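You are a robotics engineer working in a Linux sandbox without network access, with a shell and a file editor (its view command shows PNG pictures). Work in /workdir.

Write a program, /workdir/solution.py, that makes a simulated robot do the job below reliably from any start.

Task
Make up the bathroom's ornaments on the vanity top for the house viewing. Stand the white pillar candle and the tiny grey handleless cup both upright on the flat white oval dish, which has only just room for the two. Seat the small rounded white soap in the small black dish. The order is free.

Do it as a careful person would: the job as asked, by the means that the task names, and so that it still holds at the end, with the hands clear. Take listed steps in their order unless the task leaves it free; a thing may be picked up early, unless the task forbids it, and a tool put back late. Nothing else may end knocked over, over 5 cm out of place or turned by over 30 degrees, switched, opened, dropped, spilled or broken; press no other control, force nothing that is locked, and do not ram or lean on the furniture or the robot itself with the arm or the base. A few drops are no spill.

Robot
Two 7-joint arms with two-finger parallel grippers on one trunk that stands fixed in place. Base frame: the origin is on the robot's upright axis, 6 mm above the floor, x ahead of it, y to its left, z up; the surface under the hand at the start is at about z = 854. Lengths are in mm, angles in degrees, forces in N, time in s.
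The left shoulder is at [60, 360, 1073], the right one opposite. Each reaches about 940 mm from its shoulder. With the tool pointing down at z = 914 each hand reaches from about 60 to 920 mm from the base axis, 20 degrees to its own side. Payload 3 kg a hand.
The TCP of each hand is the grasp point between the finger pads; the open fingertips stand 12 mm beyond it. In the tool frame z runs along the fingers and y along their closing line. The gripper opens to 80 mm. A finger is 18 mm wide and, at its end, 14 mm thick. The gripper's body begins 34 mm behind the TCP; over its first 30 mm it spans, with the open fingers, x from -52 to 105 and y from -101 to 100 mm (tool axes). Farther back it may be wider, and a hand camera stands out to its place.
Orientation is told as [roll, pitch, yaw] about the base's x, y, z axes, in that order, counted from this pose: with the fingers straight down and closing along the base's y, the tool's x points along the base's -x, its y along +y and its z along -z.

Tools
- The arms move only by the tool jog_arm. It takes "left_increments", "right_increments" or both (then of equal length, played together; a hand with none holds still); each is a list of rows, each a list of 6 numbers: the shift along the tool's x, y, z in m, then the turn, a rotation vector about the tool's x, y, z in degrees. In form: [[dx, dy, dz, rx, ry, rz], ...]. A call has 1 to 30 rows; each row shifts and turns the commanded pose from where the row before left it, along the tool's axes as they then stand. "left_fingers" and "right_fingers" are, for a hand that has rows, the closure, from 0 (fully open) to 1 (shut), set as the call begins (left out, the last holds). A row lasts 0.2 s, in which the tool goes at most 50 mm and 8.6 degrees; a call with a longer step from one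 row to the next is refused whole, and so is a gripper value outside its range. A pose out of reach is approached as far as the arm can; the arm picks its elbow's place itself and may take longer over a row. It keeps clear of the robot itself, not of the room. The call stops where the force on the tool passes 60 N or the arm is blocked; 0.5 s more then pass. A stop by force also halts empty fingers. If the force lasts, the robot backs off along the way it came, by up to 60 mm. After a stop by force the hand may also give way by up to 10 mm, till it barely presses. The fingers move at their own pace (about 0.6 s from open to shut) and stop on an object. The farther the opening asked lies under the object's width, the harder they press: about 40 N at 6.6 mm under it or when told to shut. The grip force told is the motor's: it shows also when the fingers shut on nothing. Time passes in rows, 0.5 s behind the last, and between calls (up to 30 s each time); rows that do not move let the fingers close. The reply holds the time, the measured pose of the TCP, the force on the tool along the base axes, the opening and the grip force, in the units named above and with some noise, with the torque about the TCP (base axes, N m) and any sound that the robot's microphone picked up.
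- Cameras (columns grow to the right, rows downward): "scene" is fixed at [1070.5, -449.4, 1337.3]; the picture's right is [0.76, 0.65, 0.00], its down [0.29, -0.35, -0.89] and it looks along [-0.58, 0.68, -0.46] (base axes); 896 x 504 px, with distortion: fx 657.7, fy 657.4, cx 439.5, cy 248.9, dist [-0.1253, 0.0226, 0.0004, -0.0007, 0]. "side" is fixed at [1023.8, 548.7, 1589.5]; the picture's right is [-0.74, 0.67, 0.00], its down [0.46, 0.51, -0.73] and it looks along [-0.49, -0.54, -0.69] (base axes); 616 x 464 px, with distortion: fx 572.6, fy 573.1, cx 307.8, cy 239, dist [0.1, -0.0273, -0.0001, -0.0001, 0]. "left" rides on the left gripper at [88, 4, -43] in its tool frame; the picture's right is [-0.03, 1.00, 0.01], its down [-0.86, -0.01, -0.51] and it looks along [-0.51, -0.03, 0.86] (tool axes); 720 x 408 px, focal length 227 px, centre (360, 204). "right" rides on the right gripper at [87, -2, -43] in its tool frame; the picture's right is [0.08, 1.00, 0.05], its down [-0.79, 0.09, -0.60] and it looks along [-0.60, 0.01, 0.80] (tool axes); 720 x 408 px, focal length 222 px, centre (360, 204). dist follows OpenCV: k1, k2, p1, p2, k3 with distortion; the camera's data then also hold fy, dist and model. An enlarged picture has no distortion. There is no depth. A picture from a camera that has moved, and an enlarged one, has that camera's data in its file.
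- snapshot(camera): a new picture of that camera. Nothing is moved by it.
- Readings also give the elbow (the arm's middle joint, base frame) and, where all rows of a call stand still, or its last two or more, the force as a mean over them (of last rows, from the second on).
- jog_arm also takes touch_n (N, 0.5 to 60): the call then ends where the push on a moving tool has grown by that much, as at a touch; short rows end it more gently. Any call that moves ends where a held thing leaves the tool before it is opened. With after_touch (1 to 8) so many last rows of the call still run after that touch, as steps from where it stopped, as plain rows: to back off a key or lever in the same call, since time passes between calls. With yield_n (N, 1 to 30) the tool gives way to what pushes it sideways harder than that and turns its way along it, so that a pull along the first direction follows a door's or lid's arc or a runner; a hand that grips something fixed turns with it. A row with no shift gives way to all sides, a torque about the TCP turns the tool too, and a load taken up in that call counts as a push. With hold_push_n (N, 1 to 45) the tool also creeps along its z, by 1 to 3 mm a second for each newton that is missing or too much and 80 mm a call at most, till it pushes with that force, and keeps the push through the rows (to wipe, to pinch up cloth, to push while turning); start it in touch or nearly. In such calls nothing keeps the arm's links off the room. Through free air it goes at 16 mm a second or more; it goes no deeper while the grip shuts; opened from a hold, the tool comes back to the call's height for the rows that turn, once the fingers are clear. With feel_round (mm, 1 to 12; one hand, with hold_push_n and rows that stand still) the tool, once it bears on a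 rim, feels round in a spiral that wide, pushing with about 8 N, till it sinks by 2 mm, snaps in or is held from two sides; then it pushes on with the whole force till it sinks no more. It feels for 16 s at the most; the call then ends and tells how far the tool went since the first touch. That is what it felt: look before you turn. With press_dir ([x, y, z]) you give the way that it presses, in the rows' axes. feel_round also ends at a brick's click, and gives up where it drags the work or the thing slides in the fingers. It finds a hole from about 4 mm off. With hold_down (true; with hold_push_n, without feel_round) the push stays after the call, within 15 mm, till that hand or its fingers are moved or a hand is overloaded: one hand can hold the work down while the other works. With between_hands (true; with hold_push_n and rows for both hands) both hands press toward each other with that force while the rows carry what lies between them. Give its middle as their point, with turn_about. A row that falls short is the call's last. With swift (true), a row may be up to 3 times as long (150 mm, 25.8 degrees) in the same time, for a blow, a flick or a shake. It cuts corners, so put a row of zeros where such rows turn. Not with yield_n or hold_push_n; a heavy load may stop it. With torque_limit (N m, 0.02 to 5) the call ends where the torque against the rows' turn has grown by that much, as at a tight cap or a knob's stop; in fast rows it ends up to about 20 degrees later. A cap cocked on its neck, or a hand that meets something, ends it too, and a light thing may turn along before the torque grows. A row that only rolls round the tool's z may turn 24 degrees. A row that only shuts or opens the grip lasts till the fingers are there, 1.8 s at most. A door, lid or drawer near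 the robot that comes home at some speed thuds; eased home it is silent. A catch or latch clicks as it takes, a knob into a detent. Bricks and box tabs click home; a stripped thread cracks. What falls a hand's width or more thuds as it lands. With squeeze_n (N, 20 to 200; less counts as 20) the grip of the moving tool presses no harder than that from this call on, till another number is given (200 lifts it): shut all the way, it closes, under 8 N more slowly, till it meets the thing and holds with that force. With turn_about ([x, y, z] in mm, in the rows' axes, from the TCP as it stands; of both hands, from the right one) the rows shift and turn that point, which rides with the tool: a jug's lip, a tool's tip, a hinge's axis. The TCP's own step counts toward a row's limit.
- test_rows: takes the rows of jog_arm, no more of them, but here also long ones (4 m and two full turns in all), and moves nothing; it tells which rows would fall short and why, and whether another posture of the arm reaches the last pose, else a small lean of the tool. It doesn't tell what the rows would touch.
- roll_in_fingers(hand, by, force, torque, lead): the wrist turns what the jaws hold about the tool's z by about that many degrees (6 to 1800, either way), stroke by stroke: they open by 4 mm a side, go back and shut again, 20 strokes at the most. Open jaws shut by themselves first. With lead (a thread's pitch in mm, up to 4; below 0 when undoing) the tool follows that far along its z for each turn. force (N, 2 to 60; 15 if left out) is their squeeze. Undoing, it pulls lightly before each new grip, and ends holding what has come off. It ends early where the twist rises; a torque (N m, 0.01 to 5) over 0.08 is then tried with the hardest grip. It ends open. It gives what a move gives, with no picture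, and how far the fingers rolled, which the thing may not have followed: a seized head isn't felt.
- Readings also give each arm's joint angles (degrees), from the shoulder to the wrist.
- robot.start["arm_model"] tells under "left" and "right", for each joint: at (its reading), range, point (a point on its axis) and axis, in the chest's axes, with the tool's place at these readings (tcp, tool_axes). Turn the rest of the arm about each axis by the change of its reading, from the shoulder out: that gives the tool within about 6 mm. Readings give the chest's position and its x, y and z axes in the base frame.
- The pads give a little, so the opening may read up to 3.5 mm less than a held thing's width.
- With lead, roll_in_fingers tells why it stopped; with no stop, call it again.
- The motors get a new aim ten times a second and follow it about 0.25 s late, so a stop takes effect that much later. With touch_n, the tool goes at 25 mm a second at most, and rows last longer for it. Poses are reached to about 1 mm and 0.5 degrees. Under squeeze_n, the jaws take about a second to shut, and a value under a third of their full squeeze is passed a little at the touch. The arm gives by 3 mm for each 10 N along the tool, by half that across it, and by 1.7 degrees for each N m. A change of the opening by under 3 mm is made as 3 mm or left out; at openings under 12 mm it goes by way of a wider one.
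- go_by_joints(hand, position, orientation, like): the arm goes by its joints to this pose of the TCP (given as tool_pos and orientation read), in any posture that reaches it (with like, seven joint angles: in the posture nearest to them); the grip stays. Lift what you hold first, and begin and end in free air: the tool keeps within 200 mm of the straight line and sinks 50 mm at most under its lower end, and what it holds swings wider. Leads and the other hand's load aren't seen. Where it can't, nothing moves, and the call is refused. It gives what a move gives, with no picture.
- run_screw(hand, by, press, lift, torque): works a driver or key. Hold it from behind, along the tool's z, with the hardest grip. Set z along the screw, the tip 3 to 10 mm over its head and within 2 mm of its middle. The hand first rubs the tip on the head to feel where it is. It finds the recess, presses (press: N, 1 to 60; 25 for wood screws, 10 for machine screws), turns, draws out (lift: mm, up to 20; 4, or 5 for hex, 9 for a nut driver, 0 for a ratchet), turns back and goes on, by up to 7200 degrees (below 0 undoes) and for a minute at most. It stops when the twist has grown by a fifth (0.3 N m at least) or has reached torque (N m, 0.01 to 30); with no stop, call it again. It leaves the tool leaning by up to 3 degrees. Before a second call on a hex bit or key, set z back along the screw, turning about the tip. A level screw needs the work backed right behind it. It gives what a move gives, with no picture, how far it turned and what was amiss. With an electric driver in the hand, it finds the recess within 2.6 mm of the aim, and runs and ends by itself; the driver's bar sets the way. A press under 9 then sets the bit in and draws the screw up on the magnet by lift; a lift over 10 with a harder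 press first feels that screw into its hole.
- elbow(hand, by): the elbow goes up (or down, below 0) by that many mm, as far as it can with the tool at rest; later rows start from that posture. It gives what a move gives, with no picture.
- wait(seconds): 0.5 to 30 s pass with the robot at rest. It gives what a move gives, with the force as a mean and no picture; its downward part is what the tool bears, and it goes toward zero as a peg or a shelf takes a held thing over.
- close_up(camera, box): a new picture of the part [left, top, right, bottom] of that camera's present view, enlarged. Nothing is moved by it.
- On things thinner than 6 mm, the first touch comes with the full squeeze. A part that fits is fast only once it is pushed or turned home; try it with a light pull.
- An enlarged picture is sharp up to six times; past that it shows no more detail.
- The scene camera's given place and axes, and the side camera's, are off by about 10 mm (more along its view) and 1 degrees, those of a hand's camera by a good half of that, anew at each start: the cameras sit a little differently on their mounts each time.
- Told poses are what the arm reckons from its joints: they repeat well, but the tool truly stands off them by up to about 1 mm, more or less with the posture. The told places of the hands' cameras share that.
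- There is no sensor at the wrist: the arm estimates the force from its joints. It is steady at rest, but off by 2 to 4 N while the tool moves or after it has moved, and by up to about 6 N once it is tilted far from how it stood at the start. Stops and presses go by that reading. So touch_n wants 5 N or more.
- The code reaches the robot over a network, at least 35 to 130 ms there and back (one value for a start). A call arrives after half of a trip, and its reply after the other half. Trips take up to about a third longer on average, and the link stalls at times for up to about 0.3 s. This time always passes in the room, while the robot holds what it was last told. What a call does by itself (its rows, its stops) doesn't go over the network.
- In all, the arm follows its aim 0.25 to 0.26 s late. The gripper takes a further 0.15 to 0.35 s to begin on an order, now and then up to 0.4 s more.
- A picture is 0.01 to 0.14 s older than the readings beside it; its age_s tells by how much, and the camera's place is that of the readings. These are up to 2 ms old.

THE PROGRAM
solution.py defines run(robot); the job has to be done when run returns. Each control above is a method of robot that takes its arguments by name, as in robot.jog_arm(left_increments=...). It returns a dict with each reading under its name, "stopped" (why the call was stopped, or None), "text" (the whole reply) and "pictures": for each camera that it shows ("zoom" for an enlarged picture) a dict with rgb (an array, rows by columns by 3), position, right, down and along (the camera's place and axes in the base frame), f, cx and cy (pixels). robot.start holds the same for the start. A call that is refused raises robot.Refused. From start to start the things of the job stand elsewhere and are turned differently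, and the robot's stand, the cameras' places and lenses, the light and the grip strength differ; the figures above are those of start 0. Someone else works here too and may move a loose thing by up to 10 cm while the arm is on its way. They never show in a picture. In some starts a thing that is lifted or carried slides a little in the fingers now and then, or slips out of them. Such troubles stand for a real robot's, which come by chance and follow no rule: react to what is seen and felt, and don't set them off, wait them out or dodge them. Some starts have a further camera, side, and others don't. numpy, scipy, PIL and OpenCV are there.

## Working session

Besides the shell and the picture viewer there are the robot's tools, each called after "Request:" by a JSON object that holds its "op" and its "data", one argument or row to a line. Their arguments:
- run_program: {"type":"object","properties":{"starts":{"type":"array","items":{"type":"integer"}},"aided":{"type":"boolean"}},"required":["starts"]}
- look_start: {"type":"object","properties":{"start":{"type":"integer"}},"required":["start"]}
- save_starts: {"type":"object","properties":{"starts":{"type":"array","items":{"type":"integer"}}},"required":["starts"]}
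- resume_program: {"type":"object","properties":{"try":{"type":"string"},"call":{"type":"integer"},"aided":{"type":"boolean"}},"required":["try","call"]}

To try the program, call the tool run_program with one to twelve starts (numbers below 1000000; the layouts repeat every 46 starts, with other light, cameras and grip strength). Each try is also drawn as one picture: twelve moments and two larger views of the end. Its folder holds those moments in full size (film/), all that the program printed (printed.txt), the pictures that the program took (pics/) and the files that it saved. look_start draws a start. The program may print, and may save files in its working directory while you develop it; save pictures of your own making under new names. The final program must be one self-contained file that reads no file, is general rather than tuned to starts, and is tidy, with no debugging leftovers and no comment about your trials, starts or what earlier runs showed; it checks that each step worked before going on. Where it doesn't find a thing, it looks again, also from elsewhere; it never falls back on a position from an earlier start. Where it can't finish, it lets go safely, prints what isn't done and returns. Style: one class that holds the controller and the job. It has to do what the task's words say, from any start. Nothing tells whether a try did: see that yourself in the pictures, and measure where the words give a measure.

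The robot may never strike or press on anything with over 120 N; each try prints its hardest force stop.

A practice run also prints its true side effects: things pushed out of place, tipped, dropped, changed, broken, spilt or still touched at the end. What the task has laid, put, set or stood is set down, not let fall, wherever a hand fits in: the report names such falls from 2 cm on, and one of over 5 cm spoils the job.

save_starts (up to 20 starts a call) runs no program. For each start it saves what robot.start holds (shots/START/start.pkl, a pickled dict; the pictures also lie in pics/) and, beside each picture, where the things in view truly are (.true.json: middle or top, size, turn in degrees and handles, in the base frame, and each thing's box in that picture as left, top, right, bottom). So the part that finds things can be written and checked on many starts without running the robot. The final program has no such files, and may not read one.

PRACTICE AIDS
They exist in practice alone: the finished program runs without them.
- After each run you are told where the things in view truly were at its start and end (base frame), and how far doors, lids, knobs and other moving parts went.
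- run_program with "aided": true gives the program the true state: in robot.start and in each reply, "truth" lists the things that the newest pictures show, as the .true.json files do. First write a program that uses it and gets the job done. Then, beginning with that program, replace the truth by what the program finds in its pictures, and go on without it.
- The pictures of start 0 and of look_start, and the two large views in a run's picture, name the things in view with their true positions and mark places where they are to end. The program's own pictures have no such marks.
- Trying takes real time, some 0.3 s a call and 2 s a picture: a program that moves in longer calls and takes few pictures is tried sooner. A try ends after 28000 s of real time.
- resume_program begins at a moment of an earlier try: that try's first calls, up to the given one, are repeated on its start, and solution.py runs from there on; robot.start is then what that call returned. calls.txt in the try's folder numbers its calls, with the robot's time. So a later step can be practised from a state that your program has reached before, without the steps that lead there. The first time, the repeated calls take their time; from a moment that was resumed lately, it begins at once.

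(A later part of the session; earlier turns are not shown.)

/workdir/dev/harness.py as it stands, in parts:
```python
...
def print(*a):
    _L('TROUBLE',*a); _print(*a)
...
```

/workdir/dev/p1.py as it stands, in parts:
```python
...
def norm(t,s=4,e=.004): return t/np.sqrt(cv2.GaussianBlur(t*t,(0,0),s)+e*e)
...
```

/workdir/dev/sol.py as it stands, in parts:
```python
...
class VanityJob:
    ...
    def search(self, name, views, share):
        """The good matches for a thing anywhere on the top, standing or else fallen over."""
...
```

```bash
cd /workdir; rm -rf runs/017* runs/018*; grep -H "OTHER MOVED" runs/*/dev.txt | grep -v "toilet roll\| lid \[" | cut -c1-170 | head -5; python3 - <<'E'
import re,glob,numpy as np
for f in sorted(glob.glob('runs/*/dev.txt')):
    cur=None; held=False; o=[]
    for l in open(f):
        if l.startswith('PLAN'): cur=l.split()[1]; held=False
        if l.startswith('STOCK'): cur='survey'
        if 'T held' in l or 'CHAOS' in l: held=True
        m=re.search(r'T MOVED (\d+) (.*?) (\[.*?\]) -> (\[.*?\])',l)
        if m:
            a,b=np.array(eval(m[3])),np.array(eval(m[4]))
            if np.linalg.norm(a-b)>25 and abs(a[2]-b[2])<2 and not (held and cur in m[2]): o.append(f"{m[2].split()[-1]}/{cur} {np.linalg.norm(a-b):.0f}")
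    if o: print(f[5:-8],o,end='; ')
E
```

```text
007_start1 ['cup/cup 70']; 009_start10 ['cup/cup 66']; 009_start11 ['cup/cup 63']; 009_start13 ['soap/soap 83']; 010_start17 ['roll/None 624', 'roll/None 624', 'roll/None 624', 'roll/None 624', 'roll/None 624', 'roll/None 624', 'roll/None 624', 'roll/None 624', 'roll/None 624', 'roll/None 624', 'roll/None 624', 'roll/None 624', 'roll/None 624', 'roll/None 624', 'roll/None 624', 'roll/None 624', 'roll/None 624', 'roll/None 624', 'roll/None 624', 'roll/None 624', 'roll/None 624', 'roll/None 624', 'roll/None 624', 'roll/None 624', 'roll/None 624', 'roll/None 624', 'roll/None 624', 'roll/None 624', 'roll/None 624', 'roll/None 624', 'roll/None 624', 'roll/None 624', 'roll/None 624', 'roll/None 624', 'roll/None 624', 'roll/None 624', 'roll/None 624', 'roll/None 624', 'roll/None 624', 'roll/None 624', 'roll/None 624', 'roll/None 624', 'roll/None 624', 'roll/None 624', 'roll/None 624', 'roll/None 624', 'roll/None 624', 'roll/None 624', 'roll/None 624', 'roll/None 624', 'roll/None 624', 'roll/None 624', 'roll/None 624', 'roll/None 624', 'roll/None 624', 'roll/None 624', 'roll/None 624', 'roll/None 624', 'roll/None 624', 'roll/None 624', 'roll/None 624', 'roll/None 624', 'roll/None 624', 'roll/None 624', 'roll/None 624', 'roll/None 624', 'roll/None 624', 'roll/None 624', 'roll/None 624', 'roll/None 624', 'roll/None 624', 'roll/None 624', 'roll/None 624', 'roll/None 624', 'roll/None 624', 'roll/None 624', 'roll/None 624', 'roll/None 624', 'roll/None 624', 'roll/None 624', 'roll/None 624', 'roll/None 624', 'roll/None 624', 'roll/None 624', 'roll/None 624', 'roll/None 624', 'roll/None 624', 'roll/None 624', 'roll/None 624', 'roll/None 624', 'roll/None 624', 'roll/None 624', 'roll/None 624', 'roll/None 624', 'roll/None 624', 'roll/None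 624', 'roll/None 624', 'roll/None 624', 'roll/None 624', 'roll/None 624', 'roll/None 624', 'roll/None 624', 'roll/None 624', 'roll/None 624', 'roll/None 624', 'roll/None 624', 'roll/None 624', 'roll/None 624', 'roll/None 624', 'roll/None 624', 'roll/None 624', 'roll/None 624', 'roll/None 624', 'roll/None 624', 'roll/None 624', 'roll/None 624', 'roll/None 624', 'roll/None 624', 'roll/None 624', 'roll/None 624', 'roll/None 624', 'roll/None 624', 'roll/None 624', 'roll/None 624', 'roll/None 624', 'roll/None 624', 'roll/None 624', 'roll/None 624', 'roll/None 624', 'roll/None 624', 'roll/None 624', 'roll/None 624', 'roll/None 624', 'roll/None 624', 'roll/None 624', 'roll/None 624', 'roll/None 624', 'roll/None 624', 'roll/None 624', 'roll/None 624', 'roll/None 624', 'roll/None 624', 'roll/None 624', 'roll/None 624', 'roll/None 624', 'roll/None 624', 'roll/None 624', 'roll/None 624', 'roll/None 624', 'roll/None 624', 'roll/None 624', 'roll/None 624', 'roll/None 624', 'roll/None 624', 'roll/None 624', 'roll/None 624', 'roll/None 624', 'roll/None 624', 'roll/None 624', 'roll/None 624', 'roll/None 624', 'roll/None 624', 'roll/None 624', 'roll/None 624', 'roll/None 624', 'roll/None 624', 'roll/None 624', 'roll/None 624', 'roll/None 624', 'roll/None 624', 'roll/None 624', 'roll/None 624', 'roll/None 624', 'roll/None 624', 'roll/None 624', 'roll/None 624', 'roll/None 624', 'roll/None 624', 'roll/None 624', 'roll/None 624', 'roll/None 624', 'roll/None 624', 'roll/None 624', 'roll/None 624', 'roll/None 624', 'roll/cup 624', 'cup/cup 70', 'roll/cup 624', 'roll/cup 624', 'roll/cup 624', 'roll/cup 624', 'roll/cup 624', 'roll/cup 624', 'roll/cup 624', 'roll/cup 624', 'roll/cup 624', 'roll/cup 624', 'roll/cup 624', 'roll/cup 624', 'roll/cup 624', 'roll/cup 624', 'roll/cup 624', 'roll/cup 624',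 'roll/cup 624', 'roll/cup 624', 'roll/cup 624', 'roll/cup 624', 'roll/cup 624', 'roll/cup 624', 'roll/cup 624', 'roll/cup 624', 'roll/cup 624', 'roll/cup 624', 'roll/cup 624', 'roll/cup 624', 'roll/cup 624', 'roll/cup 624', 'roll/cup 624', 'roll/cup 624', 'roll/cup 624', 'roll/cup 624', 'roll/cup 624', 'roll/cup 624', 'roll/cup 624', 'roll/cup 624', 'roll/cup 624', 'roll/cup 624', 'roll/cup 624', 'roll/cup 624', 'roll/cup 624', 'roll/cup 624', 'roll/cup 624', 'roll/cup 624', 'roll/cup 624', 'roll/cup 624', 'roll/cup 624', 'roll/cup 624', 'roll/cup 624', 'roll/cup 624', 'roll/cup 624', 'roll/cup 624', 'roll/cup 624', 'roll/cup 624', 'roll/cup 624', 'roll/cup 624', 'roll/cup 624', 'roll/cup 624', 'roll/cup 624', 'roll/cup 624', 'roll/cup 624', 'roll/cup 624', 'roll/cup 624', 'roll/cup 624', 'roll/cup 624', 'roll/cup 624', 'roll/cup 624', 'roll/cup 624', 'roll/cup 624', 'roll/cup 624', 'roll/cup 624', 'roll/cup 624', 'roll/cup 624', 'roll/cup 624', 'roll/cup 624', 'roll/cup 624', 'roll/cup 624', 'roll/cup 624', 'roll/cup 624', 'roll/cup 624', 'roll/cup 624', 'roll/cup 624', 'roll/cup 624', 'roll/cup 624', 'roll/cup 624', 'roll/cup 624', 'roll/cup 624', 'roll/cup 624', 'roll/cup 624', 'roll/cup 624', 'roll/cup 624', 'roll/cup 624', 'roll/cup 624', 'roll/cup 624', 'roll/cup 624', 'roll/cup 624', 'roll/cup 624', 'roll/cup 624', 'roll/cup 624', 'roll/cup 624', 'roll/cup 624', 'roll/cup 624', 'roll/cup 624', 'roll/cup 624', 'roll/cup 624', 'roll/cup 624', 'roll/cup 624', 'roll/cup 624', 'roll/cup 624', 'roll/cup 624', 'roll/cup 624', 'roll/cup 624', 'roll/cup 624', 'roll/cup 624', 'roll/cup 624', 'roll/cup 624', 'roll/cup 624', 'roll/cup 624', 'roll/cup 624', 'roll/cup 624', 'roll/cup 624', 'roll/cup 624', 'roll/cup 624', 'roll/cup 624', 'roll/cup 624', 'roll/cup 624', 'roll/cup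 624', 'roll/cup 624', 'roll/cup 624', 'roll/cup 624', 'roll/cup 624', 'roll/cup 624', 'roll/cup 624', 'roll/cup 624', 'roll/cup 624', 'roll/cup 624', 'roll/cup 624', 'roll/cup 624', 'roll/cup 624', 'roll/cup 624', 'roll/cup 624', 'roll/cup 624', 'roll/cup 624', 'roll/cup 624', 'roll/cup 624', 'roll/cup 624', 'roll/cup 624', 'roll/cup 624', 'roll/cup 624', 'roll/cup 624', 'roll/cup 624', 'roll/cup 624', 'roll/cup 624', 'roll/cup 624', 'roll/cup 624', 'roll/cup 624', 'roll/cup 624', 'roll/cup 624', 'roll/cup 624', 'roll/cup 624', 'roll/cup 624', 'roll/cup 624', 'roll/cup 624', 'roll/cup 624', 'roll/cup 624', 'roll/cup 624', 'roll/cup 624', 'roll/cup 624', 'roll/cup 624', 'roll/cup 624', 'roll/cup 624', 'roll/cup 624', 'roll/cup 624', 'roll/cup 624', 'roll/cup 624', 'roll/cup 624', 'roll/cup 624', 'roll/cup 624', 'roll/cup 624', 'roll/cup 624', 'roll/cup 624', 'roll/cup 624', 'roll/cup 624', 'roll/cup 624', 'roll/cup 624', 'roll/cup 624', 'roll/cup 624', 'roll/cup 624', 'roll/cup 624', 'roll/cup 624', 'roll/cup 624', 'roll/cup 624', 'roll/cup 624', 'roll/cup 624', 'roll/cup 624', 'roll/cup 624', 'roll/cup 624', 'roll/cup 624', 'roll/cup 624', 'roll/cup 624', 'roll/cup 624', 'roll/cup 624', 'roll/cup 624', 'roll/cup 624', 'roll/cup 624', 'roll/cup 624', 'roll/cup 624', 'roll/cup 624', 'roll/cup 624', 'roll/cup 624', 'roll/cup 624', 'roll/cup 624', 'roll/cup 624', 'roll/cup 624', 'roll/cup 624', 'roll/cup 624', 'roll/cup 624', 'roll/cup 624', 'roll/cup 624', 'roll/cup 624', 'roll/cup 624', 'roll/cup 624', 'roll/cup 624', 'roll/cup 624', 'roll/cup 624', 'roll/cup 624', 'roll/cup 624', 'roll/cup 624', 'roll/cup 624', 'roll/cup 624', 'roll/cup 624', 'roll/cup 624', 'roll/cup 624', 'roll/cup 624', 'roll/cup 624', 'roll/cup 624', 'roll/cup 624', 'roll/cup 624', 'roll/cup 624', 'roll/cup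 624', 'roll/cup 624', 'roll/cup 624', 'roll/cup 624', 'roll/cup 624', 'roll/cup 624', 'roll/cup 624', 'roll/cup 624', 'roll/cup 624', 'roll/cup 624', 'roll/cup 624', 'roll/cup 624', 'roll/cup 624', 'roll/cup 624', 'roll/cup 624', 'roll/cup 624', 'roll/cup 624', 'roll/cup 624', 'roll/cup 624', 'roll/cup 624', 'roll/cup 624', 'roll/cup 624', 'roll/cup 624', 'roll/cup 624', 'roll/cup 624', 'roll/cup 624', 'roll/cup 624', 'roll/cup 624', 'roll/cup 624', 'roll/cup 624', 'roll/cup 624', 'roll/cup 624', 'roll/cup 624', 'roll/cup 624', 'roll/cup 624', 'roll/cup 624', 'roll/cup 624', 'roll/cup 624', 'roll/cup 624', 'roll/cup 624', 'roll/cup 624', 'roll/cup 624', 'roll/cup 624', 'roll/cup 624', 'roll/cup 624', 'roll/cup 624', 'roll/cup 624', 'roll/cup 624', 'roll/cup 624', 'roll/cup 624', 'roll/cup 624', 'roll/cup 624', 'roll/cup 624', 'roll/cup 624', 'roll/cup 624', 'roll/cup 624', 'roll/cup 624', 'roll/cup 624', 'roll/cup 624', 'roll/cup 624', 'roll/cup 624', 'roll/cup 624', 'roll/cup 624', 'roll/cup 624', 'roll/cup 624', 'roll/cup 624', 'roll/cup 624', 'roll/cup 624', 'roll/cup 624', 'roll/cup 624', 'roll/cup 624', 'roll/cup 624', 'roll/cup 624', 'roll/cup 624', 'roll/cup 624', 'roll/cup 624', 'roll/cup 624', 'roll/cup 624', 'roll/cup 624', 'roll/cup 624', 'roll/cup 624', 'roll/cup 624', 'roll/cup 624', 'roll/cup 624', 'roll/cup 624', 'roll/cup 624', 'roll/cup 624', 'roll/cup 624', 'roll/cup 624', 'roll/cup 624', 'roll/cup 624', 'roll/cup 624', 'roll/cup 624', 'roll/cup 624', 'roll/cup 624', 'roll/cup 624', 'roll/cup 624', 'roll/cup 624', 'roll/cup 624', 'roll/cup 624', 'roll/cup 624', 'roll/cup 624', 'roll/cup 624', 'roll/cup 624', 'roll/cup 624', 'roll/cup 624', 'roll/cup 624', 'roll/cup 624', 'roll/cup 624', 'roll/cup 624', 'roll/cup 624', 'roll/cup 624', 'roll/cup 624', 'roll/cup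 624', 'roll/cup 624', 'roll/cup 624', 'roll/cup 624', 'roll/cup 624', 'roll/cup 624', 'roll/cup 624', 'roll/cup 624', 'roll/cup 624', 'roll/cup 624', 'roll/cup 624', 'roll/cup 624', 'roll/cup 624', 'roll/cup 624', 'roll/cup 624', 'roll/cup 624', 'roll/cup 624', 'roll/cup 624', 'roll/cup 624', 'roll/cup 624', 'roll/cup 624', 'roll/cup 624', 'roll/cup 624', 'roll/cup 624', 'roll/cup 624', 'roll/cup 624', 'roll/cup 624', 'roll/cup 624', 'roll/cup 624', 'roll/cup 624', 'roll/cup 624', 'roll/cup 624', 'roll/cup 624', 'roll/cup 624', 'roll/cup 624', 'roll/cup 624', 'roll/cup 624', 'roll/cup 624', 'roll/cup 624', 'roll/cup 624', 'roll/cup 624', 'roll/cup 624', 'roll/cup 624', 'roll/cup 624', 'roll/cup 624', 'roll/cup 624', 'roll/cup 624', 'roll/cup 624', 'roll/cup 624', 'roll/cup 624', 'roll/cup 624', 'roll/cup 624', 'roll/cup 624', 'roll/cup 624', 'roll/cup 624', 'roll/cup 624', 'roll/cup 624', 'roll/cup 624', 'roll/cup 624', 'roll/cup 624', 'roll/cup 624', 'roll/cup 624', 'roll/cup 624', 'roll/cup 624', 'roll/cup 624', 'roll/cup 624', 'roll/cup 624', 'roll/cup 624', 'roll/cup 624', 'roll/cup 624', 'roll/cup 624', 'roll/cup 624', 'roll/cup 624', 'roll/cup 624', 'roll/cup 624', 'roll/cup 624', 'roll/cup 624', 'roll/cup 624', 'roll/cup 624', 'roll/cup 624', 'roll/cup 624', 'roll/cup 624', 'roll/cup 624', 'roll/cup 624', 'roll/cup 624', 'roll/cup 624', 'roll/cup 624', 'roll/cup 624', 'roll/cup 624', 'roll/cup 624', 'roll/cup 624', 'roll/cup 624', 'roll/cup 624', 'roll/cup 624', 'roll/cup 624', 'roll/cup 624', 'roll/cup 624', 'roll/cup 624', 'roll/cup 624', 'roll/cup 624', 'roll/cup 624', 'roll/cup 624', 'roll/cup 624', 'roll/cup 624', 'roll/cup 624', 'roll/cup 624', 'roll/cup 624', 'roll/cup 624', 'roll/cup 624', 'roll/cup 624', 'roll/cup 624', 'roll/cup 624', 'roll/cup 624', 'roll/cup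 624', 'roll/cup 624', 'roll/cup 624', 'roll/cup 624', 'roll/cup 624', 'roll/cup 624', 'roll/cup 624', 'roll/cup 624', 'roll/cup 624', 'roll/cup 624', 'roll/cup 624', 'roll/cup 624', 'roll/cup 624', 'roll/cup 624', 'roll/cup 624', 'roll/cup 624', 'roll/cup 624', 'roll/cup 624', 'roll/cup 624', 'roll/cup 624', 'roll/cup 624', 'roll/cup 624', 'roll/cup 624', 'roll/cup 624', 'roll/cup 624', 'roll/cup 624', 'roll/cup 624', 'roll/cup 624', 'roll/cup 624', 'roll/cup 624', 'roll/cup 624', 'roll/cup 624', 'roll/cup 624', 'roll/cup 624', 'roll/cup 624', 'roll/cup 624', 'roll/cup 624', 'roll/cup 624', 'roll/cup 624', 'roll/cup 624', 'roll/cup 624', 'roll/cup 624', 'roll/cup 624', 'roll/cup 624', 'roll/cup 624', 'roll/cup 624', 'roll/cup 624', 'roll/cup 624', 'roll/cup 624', 'roll/cup 624', 'roll/cup 624', 'roll/cup 624', 'roll/cup 624', 'roll/cup 624', 'roll/cup 624', 'roll/cup 624', 'roll/cup 624', 'roll/cup 624', 'roll/cup 624', 'roll/cup 624', 'roll/cup 624', 'roll/cup 624', 'roll/cup 624', 'roll/cup 624', 'roll/cup 624', 'roll/cup 624', 'roll/cup 624', 'roll/cup 624', 'roll/cup 624', 'roll/cup 624', 'roll/cup 624', 'roll/cup 624', 'roll/cup 624', 'roll/cup 624', 'roll/cup 624', 'roll/cup 624', 'roll/cup 624', 'roll/cup 624', 'roll/cup 624', 'roll/cup 624', 'roll/cup 624', 'roll/cup 624', 'roll/cup 624', 'roll/cup 624', 'roll/cup 624', 'roll/cup 624', 'roll/cup 624', 'roll/cup 624', 'roll/cup 624', 'roll/cup 624', 'roll/cup 624', 'roll/cup 624', 'roll/cup 624', 'roll/cup 624', 'roll/cup 624', 'roll/cup 624', 'roll/cup 624', 'roll/cup 624', 'roll/cup 624', 'roll/cup 624', 'roll/cup 624', 'roll/cup 624', 'roll/cup 624', 'roll/cup 624', 'roll/cup 624', 'roll/cup 624', 'roll/cup 624', 'roll/cup 624', 'roll/cup 624', 'roll/cup 624', 'roll/cup 624', 'roll/cup 624', 'roll/cup 624', 'roll/cup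 624', 'roll/cup 624', 'roll/cup 624', 'roll/cup 624', 'roll/cup 624', 'roll/cup 624', 'roll/cup 624', 'roll/cup 624', 'roll/cup 624', 'roll/cup 624', 'roll/cup 624', 'roll/cup 624', 'roll/cup 624', 'roll/cup 624', 'roll/cup 624', 'roll/cup 624', 'roll/cup 624', 'roll/cup 624', 'roll/cup 624', 'roll/cup 624', 'roll/cup 624', 'roll/cup 624', 'roll/cup 624', 'roll/cup 624', 'roll/cup 624', 'roll/cup 624', 'roll/cup 624', 'roll/cup 624', 'roll/cup 624', 'roll/cup 624', 'roll/cup 624', 'roll/cup 624', 'roll/cup 624', 'roll/cup 624', 'roll/cup 624', 'roll/cup 624', 'roll/cup 624', 'roll/cup 624', 'roll/cup 624', 'roll/cup 624', 'roll/cup 624', 'roll/cup 624', 'roll/cup 624', 'roll/cup 624', 'roll/cup 624', 'roll/cup 624', 'roll/cup 624', 'roll/cup 624', 'roll/cup 624', 'roll/cup 624', 'roll/cup 624', 'roll/cup 624', 'roll/cup 624', 'roll/cup 624', 'roll/cup 624', 'roll/cup 624', 'roll/cup 624', 'roll/cup 624', 'roll/cup 624', 'roll/cup 624', 'roll/cup 624', 'roll/cup 624', 'roll/cup 624', 'roll/cup 624', 'roll/cup 624', 'roll/cup 624', 'roll/cup 624', 'roll/cup 624', 'roll/cup 624', 'roll/cup 624', 'roll/cup 624', 'roll/cup 624', 'roll/cup 624', 'roll/cup 624', 'roll/cup 624', 'roll/cup 624', 'roll/cup 624', 'roll/cup 624', 'roll/cup 624', 'roll/cup 624', 'roll/cup 624', 'roll/cup 624', 'roll/cup 624', 'roll/cup 624', 'roll/cup 624', 'roll/cup 624', 'roll/cup 624', 'roll/cup 624', 'roll/cup 624', 'roll/cup 624', 'roll/cup 624', 'roll/cup 624', 'roll/cup 624', 'roll/cup 624', 'roll/cup 624', 'roll/cup 624', 'roll/cup 624', 'roll/cup 624', 'roll/cup 624', 'roll/cup 624', 'roll/cup 624', 'roll/cup 624', 'roll/cup 624', 'roll/cup 624', 'roll/cup 624', 'roll/cup 624', 'roll/cup 624', 'roll/cup 624', 'roll/cup 624', 'roll/cup 624', 'roll/cup 624', 'roll/cup 624', 'roll/cup 624', 'roll/cup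 624', 'roll/cup 624', 'roll/cup 624', 'roll/cup 624', 'roll/cup 624', 'roll/cup 624', 'roll/cup 624', 'roll/cup 624', 'roll/cup 624', 'roll/cup 624', 'roll/cup 624', 'roll/cup 624', 'roll/cup 624', 'roll/cup 624', 'roll/cup 624', 'roll/cup 624', 'roll/cup 624', 'roll/cup 624', 'roll/cup 624', 'roll/cup 624', 'roll/cup 624', 'roll/cup 624', 'roll/cup 624', 'roll/cup 624', 'roll/cup 624', 'roll/cup 624', 'roll/cup 624', 'roll/cup 624', 'roll/cup 624', 'roll/cup 624', 'roll/cup 624', 'roll/cup 624', 'roll/cup 624', 'roll/cup 624', 'roll/cup 624', 'roll/cup 624', 'roll/cup 624', 'roll/cup 624', 'ro< truncated 8897 characters >l/cup 624', 'roll/cup 624', 'roll/cup 624', 'roll/cup 624', 'roll/cup 624', 'roll/cup 624', 'roll/cup 624', 'roll/cup 624', 'roll/cup 624', 'roll/cup 624', 'roll/cup 624', 'roll/cup 624', 'roll/cup 624', 'roll/cup 624', 'roll/cup 624', 'roll/cup 624', 'roll/cup 624', 'roll/cup 624', 'roll/cup 624', 'roll/cup 624', 'roll/cup 624', 'roll/cup 624', 'roll/cup 624', 'roll/cup 624', 'roll/cup 624', 'roll/cup 624', 'roll/cup 624', 'roll/cup 624', 'roll/cup 624', 'roll/cup 624', 'roll/cup 624', 'roll/cup 624', 'roll/cup 624', 'roll/cup 624', 'roll/cup 624', 'roll/cup 624', 'roll/cup 624', 'roll/cup 624', 'roll/cup 624', 'roll/cup 624', 'roll/cup 624', 'roll/cup 624', 'roll/cup 624', 'roll/cup 624', 'roll/cup 624', 'roll/cup 624', 'roll/cup 624', 'roll/cup 624', 'roll/cup 624', 'roll/cup 624', 'roll/cup 624', 'roll/cup 624', 'roll/cup 624', 'roll/cup 624', 'roll/cup 624', 'roll/cup 624', 'roll/cup 624', 'roll/cup 624', 'roll/cup 624', 'roll/cup 624', 'roll/cup 624', 'roll/cup 624', 'roll/cup 624', 'roll/cup 624', 'roll/cup 624', 'roll/cup 624', 'roll/cup 624', 'roll/cup 624', 'roll/cup 624', 'roll/cup 624', 'roll/cup 624', 'roll/cup 624', 'roll/cup 624', 'roll/cup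 624', 'roll/cup 624', 'roll/cup 624', 'roll/cup 624', 'roll/cup 624', 'roll/cup 624', 'roll/cup 624', 'roll/cup 624', 'roll/cup 624', 'roll/cup 624', 'roll/cup 624', 'roll/cup 624', 'roll/cup 624', 'roll/cup 624', 'roll/cup 624', 'roll/cup 624', 'roll/cup 624', 'roll/cup 624', 'roll/cup 624', 'roll/cup 624', 'roll/cup 624', 'roll/cup 624', 'roll/cup 624', 'roll/cup 624', 'roll/cup 624', 'roll/cup 624', 'roll/cup 624', 'roll/cup 624', 'roll/cup 624', 'roll/cup 624', 'roll/cup 624', 'roll/cup 624', 'roll/cup 624', 'roll/cup 624', 'roll/cup 624', 'roll/cup 624', 'roll/cup 624', 'roll/cup 624', 'roll/cup 624', 'roll/cup 624', 'roll/cup 624', 'roll/cup 624', 'roll/cup 624', 'roll/cup 624', 'roll/cup 624', 'roll/cup 624', 'roll/cup 624', 'roll/cup 624', 'roll/cup 624', 'roll/cup 624', 'roll/cup 624', 'roll/cup 624', 'roll/cup 624', 'roll/cup 624', 'roll/cup 624', 'roll/cup 624', 'roll/cup 624', 'roll/cup 624', 'roll/cup 624', 'roll/cup 624', 'roll/cup 624', 'roll/cup 624', 'roll/cup 624', 'roll/cup 624', 'roll/cup 624', 'roll/cup 624', 'roll/cup 624', 'roll/cup 624', 'roll/cup 624', 'roll/cup 624', 'roll/cup 624', 'roll/cup 624', 'roll/cup 624', 'roll/cup 624', 'roll/cup 624', 'roll/cup 624', 'roll/cup 624', 'roll/cup 624', 'roll/cup 624', 'roll/cup 624', 'roll/cup 624', 'roll/cup 624', 'roll/cup 624', 'roll/cup 624', 'roll/cup 624', 'roll/cup 624', 'roll/cup 624', 'roll/cup 624', 'roll/cup 624', 'roll/cup 624', 'roll/cup 624', 'roll/cup 624', 'roll/cup 624', 'roll/cup 624', 'roll/cup 624', 'roll/cup 624', 'roll/cup 624', 'roll/cup 624', 'roll/cup 624', 'roll/cup 624', 'roll/cup 624', 'roll/cup 624', 'roll/cup 624', 'roll/cup 624', 'roll/cup 624', 'roll/cup 624', 'roll/cup 624', 'roll/cup 624', 'roll/cup 624', 'roll/cup 624', 'roll/cup 624', 'roll/cup 624', 'roll/cup 624', 'roll/cup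 624', 'roll/cup 624', 'roll/cup 624', 'roll/cup 624', 'roll/cup 624', 'roll/cup 624', 'roll/cup 624', 'roll/cup 624', 'roll/cup 624', 'roll/cup 624', 'roll/cup 624', 'roll/cup 624', 'roll/cup 624', 'roll/cup 624', 'roll/cup 624', 'roll/cup 624', 'roll/cup 624', 'roll/cup 624', 'roll/cup 624', 'roll/cup 624', 'roll/cup 624', 'roll/cup 624', 'roll/cup 624', 'roll/cup 624', 'roll/cup 624', 'roll/cup 624', 'roll/cup 624', 'roll/cup 624', 'roll/cup 624', 'roll/cup 624', 'roll/cup 624', 'roll/cup 624', 'roll/cup 624', 'roll/cup 624', 'roll/cup 624', 'roll/cup 624', 'roll/cup 624', 'roll/cup 624', 'roll/cup 624', 'roll/cup 624', 'roll/cup 624', 'roll/cup 624', 'roll/cup 624', 'roll/cup 624', 'roll/cup 624', 'roll/cup 624', 'roll/cup 624', 'roll/cup 624', 'roll/cup 624', 'roll/cup 624', 'roll/cup 624', 'roll/cup 624', 'roll/cup 624', 'roll/cup 624', 'roll/cup 624', 'roll/cup 624', 'roll/cup 624', 'roll/cup 624', 'roll/cup 624', 'roll/cup 624', 'roll/cup 624', 'roll/cup 624', 'roll/cup 624', 'roll/cup 624', 'roll/cup 624', 'roll/cup 624', 'roll/cup 624', 'roll/cup 624', 'roll/cup 624', 'roll/cup 624', 'roll/cup 624', 'roll/cup 624', 'roll/cup 624', 'roll/cup 624', 'roll/cup 624', 'roll/cup 624', 'roll/cup 624', 'roll/cup 624', 'roll/cup 624', 'roll/cup 624', 'roll/cup 624', 'roll/cup 624', 'roll/cup 624', 'roll/cup 624', 'roll/cup 624', 'roll/cup 624', 'roll/cup 624', 'roll/cup 624', 'roll/cup 624', 'roll/cup 624', 'roll/cup 624', 'roll/cup 624', 'roll/cup 624', 'roll/cup 624', 'roll/cup 624', 'roll/cup 624', 'roll/cup 624', 'roll/cup 624', 'roll/cup 624', 'roll/cup 624', 'roll/cup 624', 'roll/cup 624', 'roll/cup 624', 'roll/cup 624', 'roll/cup 624', 'roll/cup 624', 'roll/cup 624', 'roll/cup 624', 'roll/cup 624', 'roll/cup 624', 'roll/cup 624', 'roll/cup 624', 'roll/cup 624', 'roll/cup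 624', 'roll/cup 624', 'roll/cup 624', 'roll/cup 624', 'roll/cup 624', 'roll/cup 624', 'roll/cup 624', 'roll/cup 624', 'roll/cup 624', 'roll/cup 624', 'roll/cup 624', 'roll/cup 624', 'roll/cup 624', 'roll/cup 624', 'roll/cup 624', 'roll/cup 624', 'roll/cup 624', 'roll/cup 624', 'roll/cup 624', 'roll/cup 624', 'roll/cup 624', 'roll/cup 624', 'roll/cup 624', 'roll/cup 624', 'roll/cup 624', 'roll/cup 624', 'roll/cup 624', 'roll/cup 624', 'roll/cup 624', 'roll/cup 624', 'roll/cup 624', 'roll/cup 624', 'roll/cup 624', 'roll/cup 624', 'roll/cup 624', 'roll/cup 624', 'roll/cup 624', 'roll/cup 624', 'roll/cup 624', 'roll/cup 624', 'roll/cup 624', 'roll/cup 624', 'roll/cup 624', 'roll/cup 624', 'roll/cup 624', 'roll/cup 624', 'roll/cup 624', 'roll/cup 624', 'roll/cup 624', 'roll/cup 624', 'roll/cup 624', 'roll/cup 624', 'roll/cup 624', 'roll/cup 624', 'roll/cup 624', 'roll/cup 624', 'roll/cup 624', 'roll/cup 624', 'roll/cup 624', 'roll/cup 624', 'roll/cup 624', 'roll/cup 624', 'roll/cup 624', 'roll/cup 624', 'roll/cup 624', 'roll/cup 624', 'roll/cup 624', 'roll/cup 624', 'roll/cup 624', 'roll/cup 624', 'roll/cup 624', 'roll/cup 624', 'roll/cup 624', 'roll/cup 624', 'roll/cup 624', 'roll/cup 624', 'roll/cup 624', 'roll/cup 624', 'roll/cup 624', 'roll/cup 624', 'roll/cup 624', 'roll/cup 624', 'roll/cup 624', 'roll/cup 624', 'roll/cup 624', 'roll/cup 624', 'roll/cup 624', 'roll/cup 624', 'roll/cup 624', 'roll/cup 624', 'roll/cup 624', 'roll/cup 624', 'roll/cup 624', 'roll/cup 624', 'roll/cup 624', 'roll/cup 624', 'roll/cup 624', 'roll/cup 624', 'roll/cup 624', 'roll/cup 624', 'roll/cup 624', 'roll/cup 624', 'roll/cup 624', 'roll/cup 624', 'roll/cup 624', 'roll/cup 624', 'roll/cup 624', 'roll/cup 624', 'roll/cup 624', 'roll/cup 624', 'roll/cup 624', 'roll/cup 624', 'roll/cup 624', 'roll/cup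 624', 'roll/cup 624', 'roll/cup 624', 'roll/cup 624', 'roll/cup 624', 'roll/cup 624', 'roll/cup 624', 'roll/cup 624', 'roll/cup 624', 'roll/cup 624', 'roll/cup 624', 'roll/cup 624', 'roll/cup 624', 'roll/cup 624', 'roll/cup 624', 'roll/cup 624', 'roll/cup 624', 'roll/cup 624', 'roll/cup 624', 'roll/cup 624', 'roll/cup 624', 'roll/cup 624', 'roll/cup 624', 'roll/cup 624', 'roll/cup 624', 'roll/cup 624', 'roll/cup 624', 'roll/cup 624', 'roll/cup 624', 'roll/cup 624', 'roll/cup 624', 'roll/cup 624', 'roll/cup 624', 'roll/cup 624', 'roll/cup 624', 'roll/cup 624', 'roll/cup 624', 'roll/cup 624', 'roll/cup 624', 'roll/cup 624', 'roll/cup 624', 'roll/cup 624', 'roll/cup 624', 'roll/cup 624', 'roll/cup 624', 'roll/cup 624', 'roll/cup 624', 'roll/cup 624', 'roll/cup 624', 'roll/cup 624', 'roll/cup 624', 'roll/cup 624', 'roll/cup 624', 'roll/cup 624', 'roll/cup 624', 'roll/cup 624', 'roll/cup 624', 'roll/cup 624', 'roll/cup 624', 'roll/cup 624', 'roll/cup 624', 'roll/cup 624', 'roll/cup 624', 'roll/cup 624', 'roll/cup 624', 'roll/cup 624', 'roll/cup 624', 'roll/cup 624', 'roll/cup 624', 'roll/cup 624', 'roll/cup 624', 'roll/cup 624', 'roll/cup 624', 'roll/cup 624', 'roll/cup 624', 'roll/cup 624', 'roll/cup 624', 'roll/cup 624', 'roll/cup 624', 'roll/cup 624', 'roll/cup 624', 'roll/cup 624', 'roll/cup 624', 'roll/cup 624', 'roll/cup 624', 'roll/cup 624', 'roll/cup 624', 'roll/cup 624', 'roll/cup 624', 'roll/cup 624', 'roll/cup 624', 'roll/cup 624', 'roll/cup 624', 'roll/cup 624', 'roll/cup 624', 'roll/cup 624', 'roll/cup 624', 'roll/cup 624', 'roll/cup 624', 'roll/cup 624', 'roll/cup 624', 'roll/cup 624', 'roll/cup 624', 'roll/cup 624', 'roll/cup 624', 'roll/cup 624', 'roll/cup 624', 'roll/cup 624', 'roll/cup 624', 'roll/cup 624', 'roll/cup 624', 'roll/cup 624', 'roll/cup 624', 'roll/cup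 624', 'roll/cup 624', 'roll/cup 624', 'roll/cup 624', 'roll/cup 624', 'roll/cup 624', 'roll/cup 624', 'roll/cup 624', 'roll/cup 624', 'roll/cup 624', 'roll/cup 624', 'roll/cup 624', 'roll/cup 624', 'roll/cup 624', 'roll/cup 624', 'roll/cup 624', 'roll/cup 624', 'roll/cup 624', 'roll/cup 624', 'roll/cup 624', 'roll/cup 624', 'roll/cup 624', 'roll/cup 624', 'roll/cup 624', 'roll/cup 624', 'roll/cup 624', 'roll/cup 624', 'roll/cup 624', 'roll/cup 624', 'roll/cup 624', 'roll/cup 624', 'roll/cup 624', 'roll/cup 624', 'roll/cup 624', 'roll/cup 624', 'roll/cup 624', 'roll/cup 624', 'roll/cup 624', 'roll/cup 624', 'roll/cup 624', 'roll/cup 624', 'roll/cup 624', 'roll/cup 624', 'roll/cup 624', 'roll/cup 624', 'roll/cup 624', 'roll/cup 624', 'roll/cup 624', 'roll/cup 624', 'roll/cup 624', 'roll/cup 624', 'roll/cup 624', 'roll/cup 624', 'roll/cup 624', 'roll/cup 624', 'roll/cup 624', 'roll/cup 624', 'roll/cup 624', 'roll/cup 624', 'roll/cup 624', 'roll/cup 624', 'roll/cup 624', 'roll/cup 624', 'roll/cup 624', 'roll/cup 624', 'roll/cup 624', 'roll/cup 624', 'roll/cup 624', 'roll/cup 624', 'roll/cup 624', 'roll/cup 624', 'roll/cup 624', 'roll/cup 624', 'roll/cup 624', 'roll/cup 624', 'roll/cup 624', 'roll/cup 624', 'roll/cup 624', 'roll/cup 624', 'roll/cup 624', 'roll/cup 624', 'roll/cup 624', 'roll/cup 624', 'roll/cup 624', 'roll/cup 624', 'roll/cup 624', 'roll/cup 624', 'roll/cup 624', 'roll/cup 624', 'roll/cup 624', 'roll/cup 624', 'roll/cup 624', 'roll/cup 624', 'roll/cup 624', 'roll/cup 624', 'roll/cup 624', 'roll/cup 624', 'roll/cup 624', 'roll/cup 624', 'roll/cup 624', 'roll/cup 624', 'roll/cup 624', 'roll/cup 624', 'roll/cup 624', 'roll/cup 624', 'roll/cup 624', 'roll/cup 624', 'roll/cup 624', 'roll/cup 624', 'roll/cup 624', 'roll/cup 624', 'roll/cup 624', 'roll/cup 624', 'roll/cup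 624', 'roll/cup 624', 'roll/cup 624', 'roll/cup 624', 'roll/cup 624', 'roll/cup 624', 'roll/cup 624', 'roll/cup 624', 'roll/cup 624', 'roll/cup 624', 'roll/cup 624', 'roll/cup 624', 'roll/cup 624', 'roll/cup 624', 'roll/cup 624', 'roll/cup 624', 'roll/cup 624', 'roll/cup 624', 'roll/cup 624', 'roll/cup 624', 'roll/cup 624', 'roll/cup 624', 'roll/cup 624', 'roll/cup 624', 'roll/cup 624', 'roll/cup 624', 'roll/cup 624', 'roll/cup 624', 'roll/cup 624', 'roll/cup 624', 'roll/cup 624', 'roll/cup 624', 'roll/cup 624', 'roll/cup 624', 'roll/cup 624', 'roll/cup 624', 'roll/cup 624', 'roll/cup 624', 'roll/cup 624', 'roll/cup 624', 'roll/cup 624', 'roll/cup 624', 'roll/cup 624', 'roll/cup 624', 'roll/cup 624', 'roll/cup 624', 'roll/cup 624', 'roll/cup 624', 'roll/cup 624', 'roll/cup 624', 'roll/cup 624', 'roll/cup 624', 'roll/cup 624', 'roll/cup 624', 'roll/cup 624', 'roll/cup 624', 'roll/cup 624', 'roll/cup 624', 'roll/cup 624', 'roll/cup 624', 'roll/cup 624', 'roll/cup 624', 'roll/cup 624', 'roll/cup 624', 'roll/cup 624', 'roll/cup 624', 'roll/cup 624', 'roll/cup 624', 'roll/cup 624', 'roll/cup 624', 'roll/cup 624', 'roll/cup 624', 'roll/cup 624', 'roll/cup 624', 'roll/cup 624', 'roll/cup 624', 'roll/cup 624', 'roll/cup 624', 'roll/cup 624', 'roll/cup 624', 'roll/cup 624', 'roll/cup 624', 'roll/cup 624', 'roll/cup 624', 'roll/cup 624', 'roll/cup 624', 'roll/cup 624', 'roll/cup 624', 'roll/cup 624', 'roll/cup 624', 'roll/cup 624', 'roll/cup 624', 'roll/cup 624', 'roll/cup 624', 'roll/cup 624', 'roll/cup 624', 'roll/cup 624', 'roll/cup 624', 'roll/cup 624', 'roll/cup 624', 'roll/cup 624', 'roll/cup 624', 'roll/cup 624', 'roll/cup 624', 'roll/cup 624', 'roll/cup 624', 'roll/cup 624', 'roll/cup 624', 'roll/cup 624', 'roll/cup 624', 'roll/cup 624', 'roll/cup 624', 'roll/cup 624', 'roll/cup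 624', 'roll/cup 624', 'roll/cup 624', 'roll/cup 624', 'roll/cup 624', 'roll/cup 624', 'roll/cup 624', 'roll/cup 624', 'roll/cup 624', 'roll/cup 624', 'roll/cup 624', 'roll/cup 624', 'roll/cup 624', 'roll/cup 624', 'roll/cup 624', 'roll/cup 624', 'roll/cup 624', 'roll/cup 624', 'roll/cup 624', 'roll/cup 624', 'roll/cup 624', 'roll/cup 624', 'roll/cup 624', 'roll/cup 624', 'roll/cup 624', 'roll/cup 624', 'roll/cup 624', 'roll/cup 624', 'roll/cup 624', 'roll/cup 624', 'roll/cup 624', 'roll/cup 624', 'roll/cup 624', 'roll/cup 624', 'roll/cup 624', 'roll/cup 624', 'roll/cup 624', 'roll/cup 624', 'roll/cup 624', 'roll/cup 624', 'roll/cup 624', 'roll/cup 624', 'roll/cup 624', 'roll/cup 624', 'roll/cup 624', 'roll/cup 624', 'roll/cup 624', 'roll/cup 624', 'roll/cup 624', 'roll/cup 624', 'roll/cup 624', 'roll/cup 624', 'roll/cup 624', 'roll/cup 624', 'roll/cup 624', 'roll/cup 624', 'roll/cup 624', 'roll/cup 624', 'roll/cup 624', 'roll/cup 624', 'roll/cup 624', 'roll/cup 624', 'roll/cup 624', 'roll/cup 624', 'roll/cup 624', 'roll/cup 624', 'roll/cup 624', 'roll/cup 624', 'roll/cup 624', 'roll/cup 624', 'roll/cup 624', 'roll/cup 624', 'roll/cup 624', 'roll/cup 624', 'roll/cup 624', 'roll/cup 624', 'roll/cup 624', 'roll/cup 624', 'roll/cup 624', 'roll/cup 624', 'roll/cup 624', 'roll/cup 624', 'roll/cup 624', 'roll/cup 624', 'roll/cup 624', 'roll/cup 624', 'roll/cup 624', 'roll/cup 624', 'roll/cup 624', 'roll/cup 624', 'roll/cup 624', 'roll/cup 624', 'roll/cup 624', 'roll/cup 624', 'roll/cup 624', 'roll/cup 624', 'roll/cup 624', 'roll/cup 624', 'roll/cup 624', 'roll/cup 624', 'roll/cup 624', 'roll/cup 624', 'roll/cup 624', 'roll/cup 624', 'roll/cup 624', 'roll/cup 624', 'roll/cup 624', 'roll/cup 624', 'roll/cup 624', 'roll/cup 624', 'roll/cup 624', 'roll/cup 624', 'roll/cup 624', 'roll/cup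 624', 'roll/cup 624', 'roll/cup 624', 'roll/cup 624', 'roll/cup 624', 'roll/cup 624', 'roll/cup 624', 'roll/cup 624', 'roll/cup 624', 'roll/cup 624', 'roll/cup 624', 'roll/cup 624', 'roll/cup 624', 'roll/cup 624', 'roll/cup 624', 'roll/cup 624', 'roll/cup 624', 'roll/cup 624', 'roll/cup 624', 'roll/cup 624', 'roll/cup 624', 'roll/cup 624', 'roll/cup 624', 'roll/cup 624', 'roll/cup 624', 'roll/cup 624', 'roll/cup 624', 'roll/cup 624', 'roll/cup 624', 'roll/cup 624', 'roll/cup 624', 'roll/cup 624', 'roll/cup 624', 'roll/cup 624', 'roll/cup 624', 'roll/cup 624', 'roll/cup 624', 'roll/cup 624', 'roll/cup 624', 'roll/cup 624', 'roll/cup 624', 'roll/cup 624', 'roll/cup 624', 'roll/cup 624', 'roll/cup 624', 'roll/cup 624', 'roll/cup 624', 'roll/cup 624', 'roll/cup 624', 'roll/cup 624', 'roll/cup 624', 'roll/cup 624', 'roll/cup 624', 'roll/cup 624', 'roll/cup 624']; 012_start17 ['cup/cup 69']; 012_start18 ['cup/cup 89']; 012_start19 ['cup/cup 62']; 013_start49 ['cup/candle 31']; 013_start51 ['soap/soap 68']; 014_start47 ['cup/cup 54']; 015_start22 ['soap/soap 63']; 015_start23 ['cup/cup 87']; 015_start26 ['candle/candle 99']; 016_start27 ['candle/candle 92']; 
```

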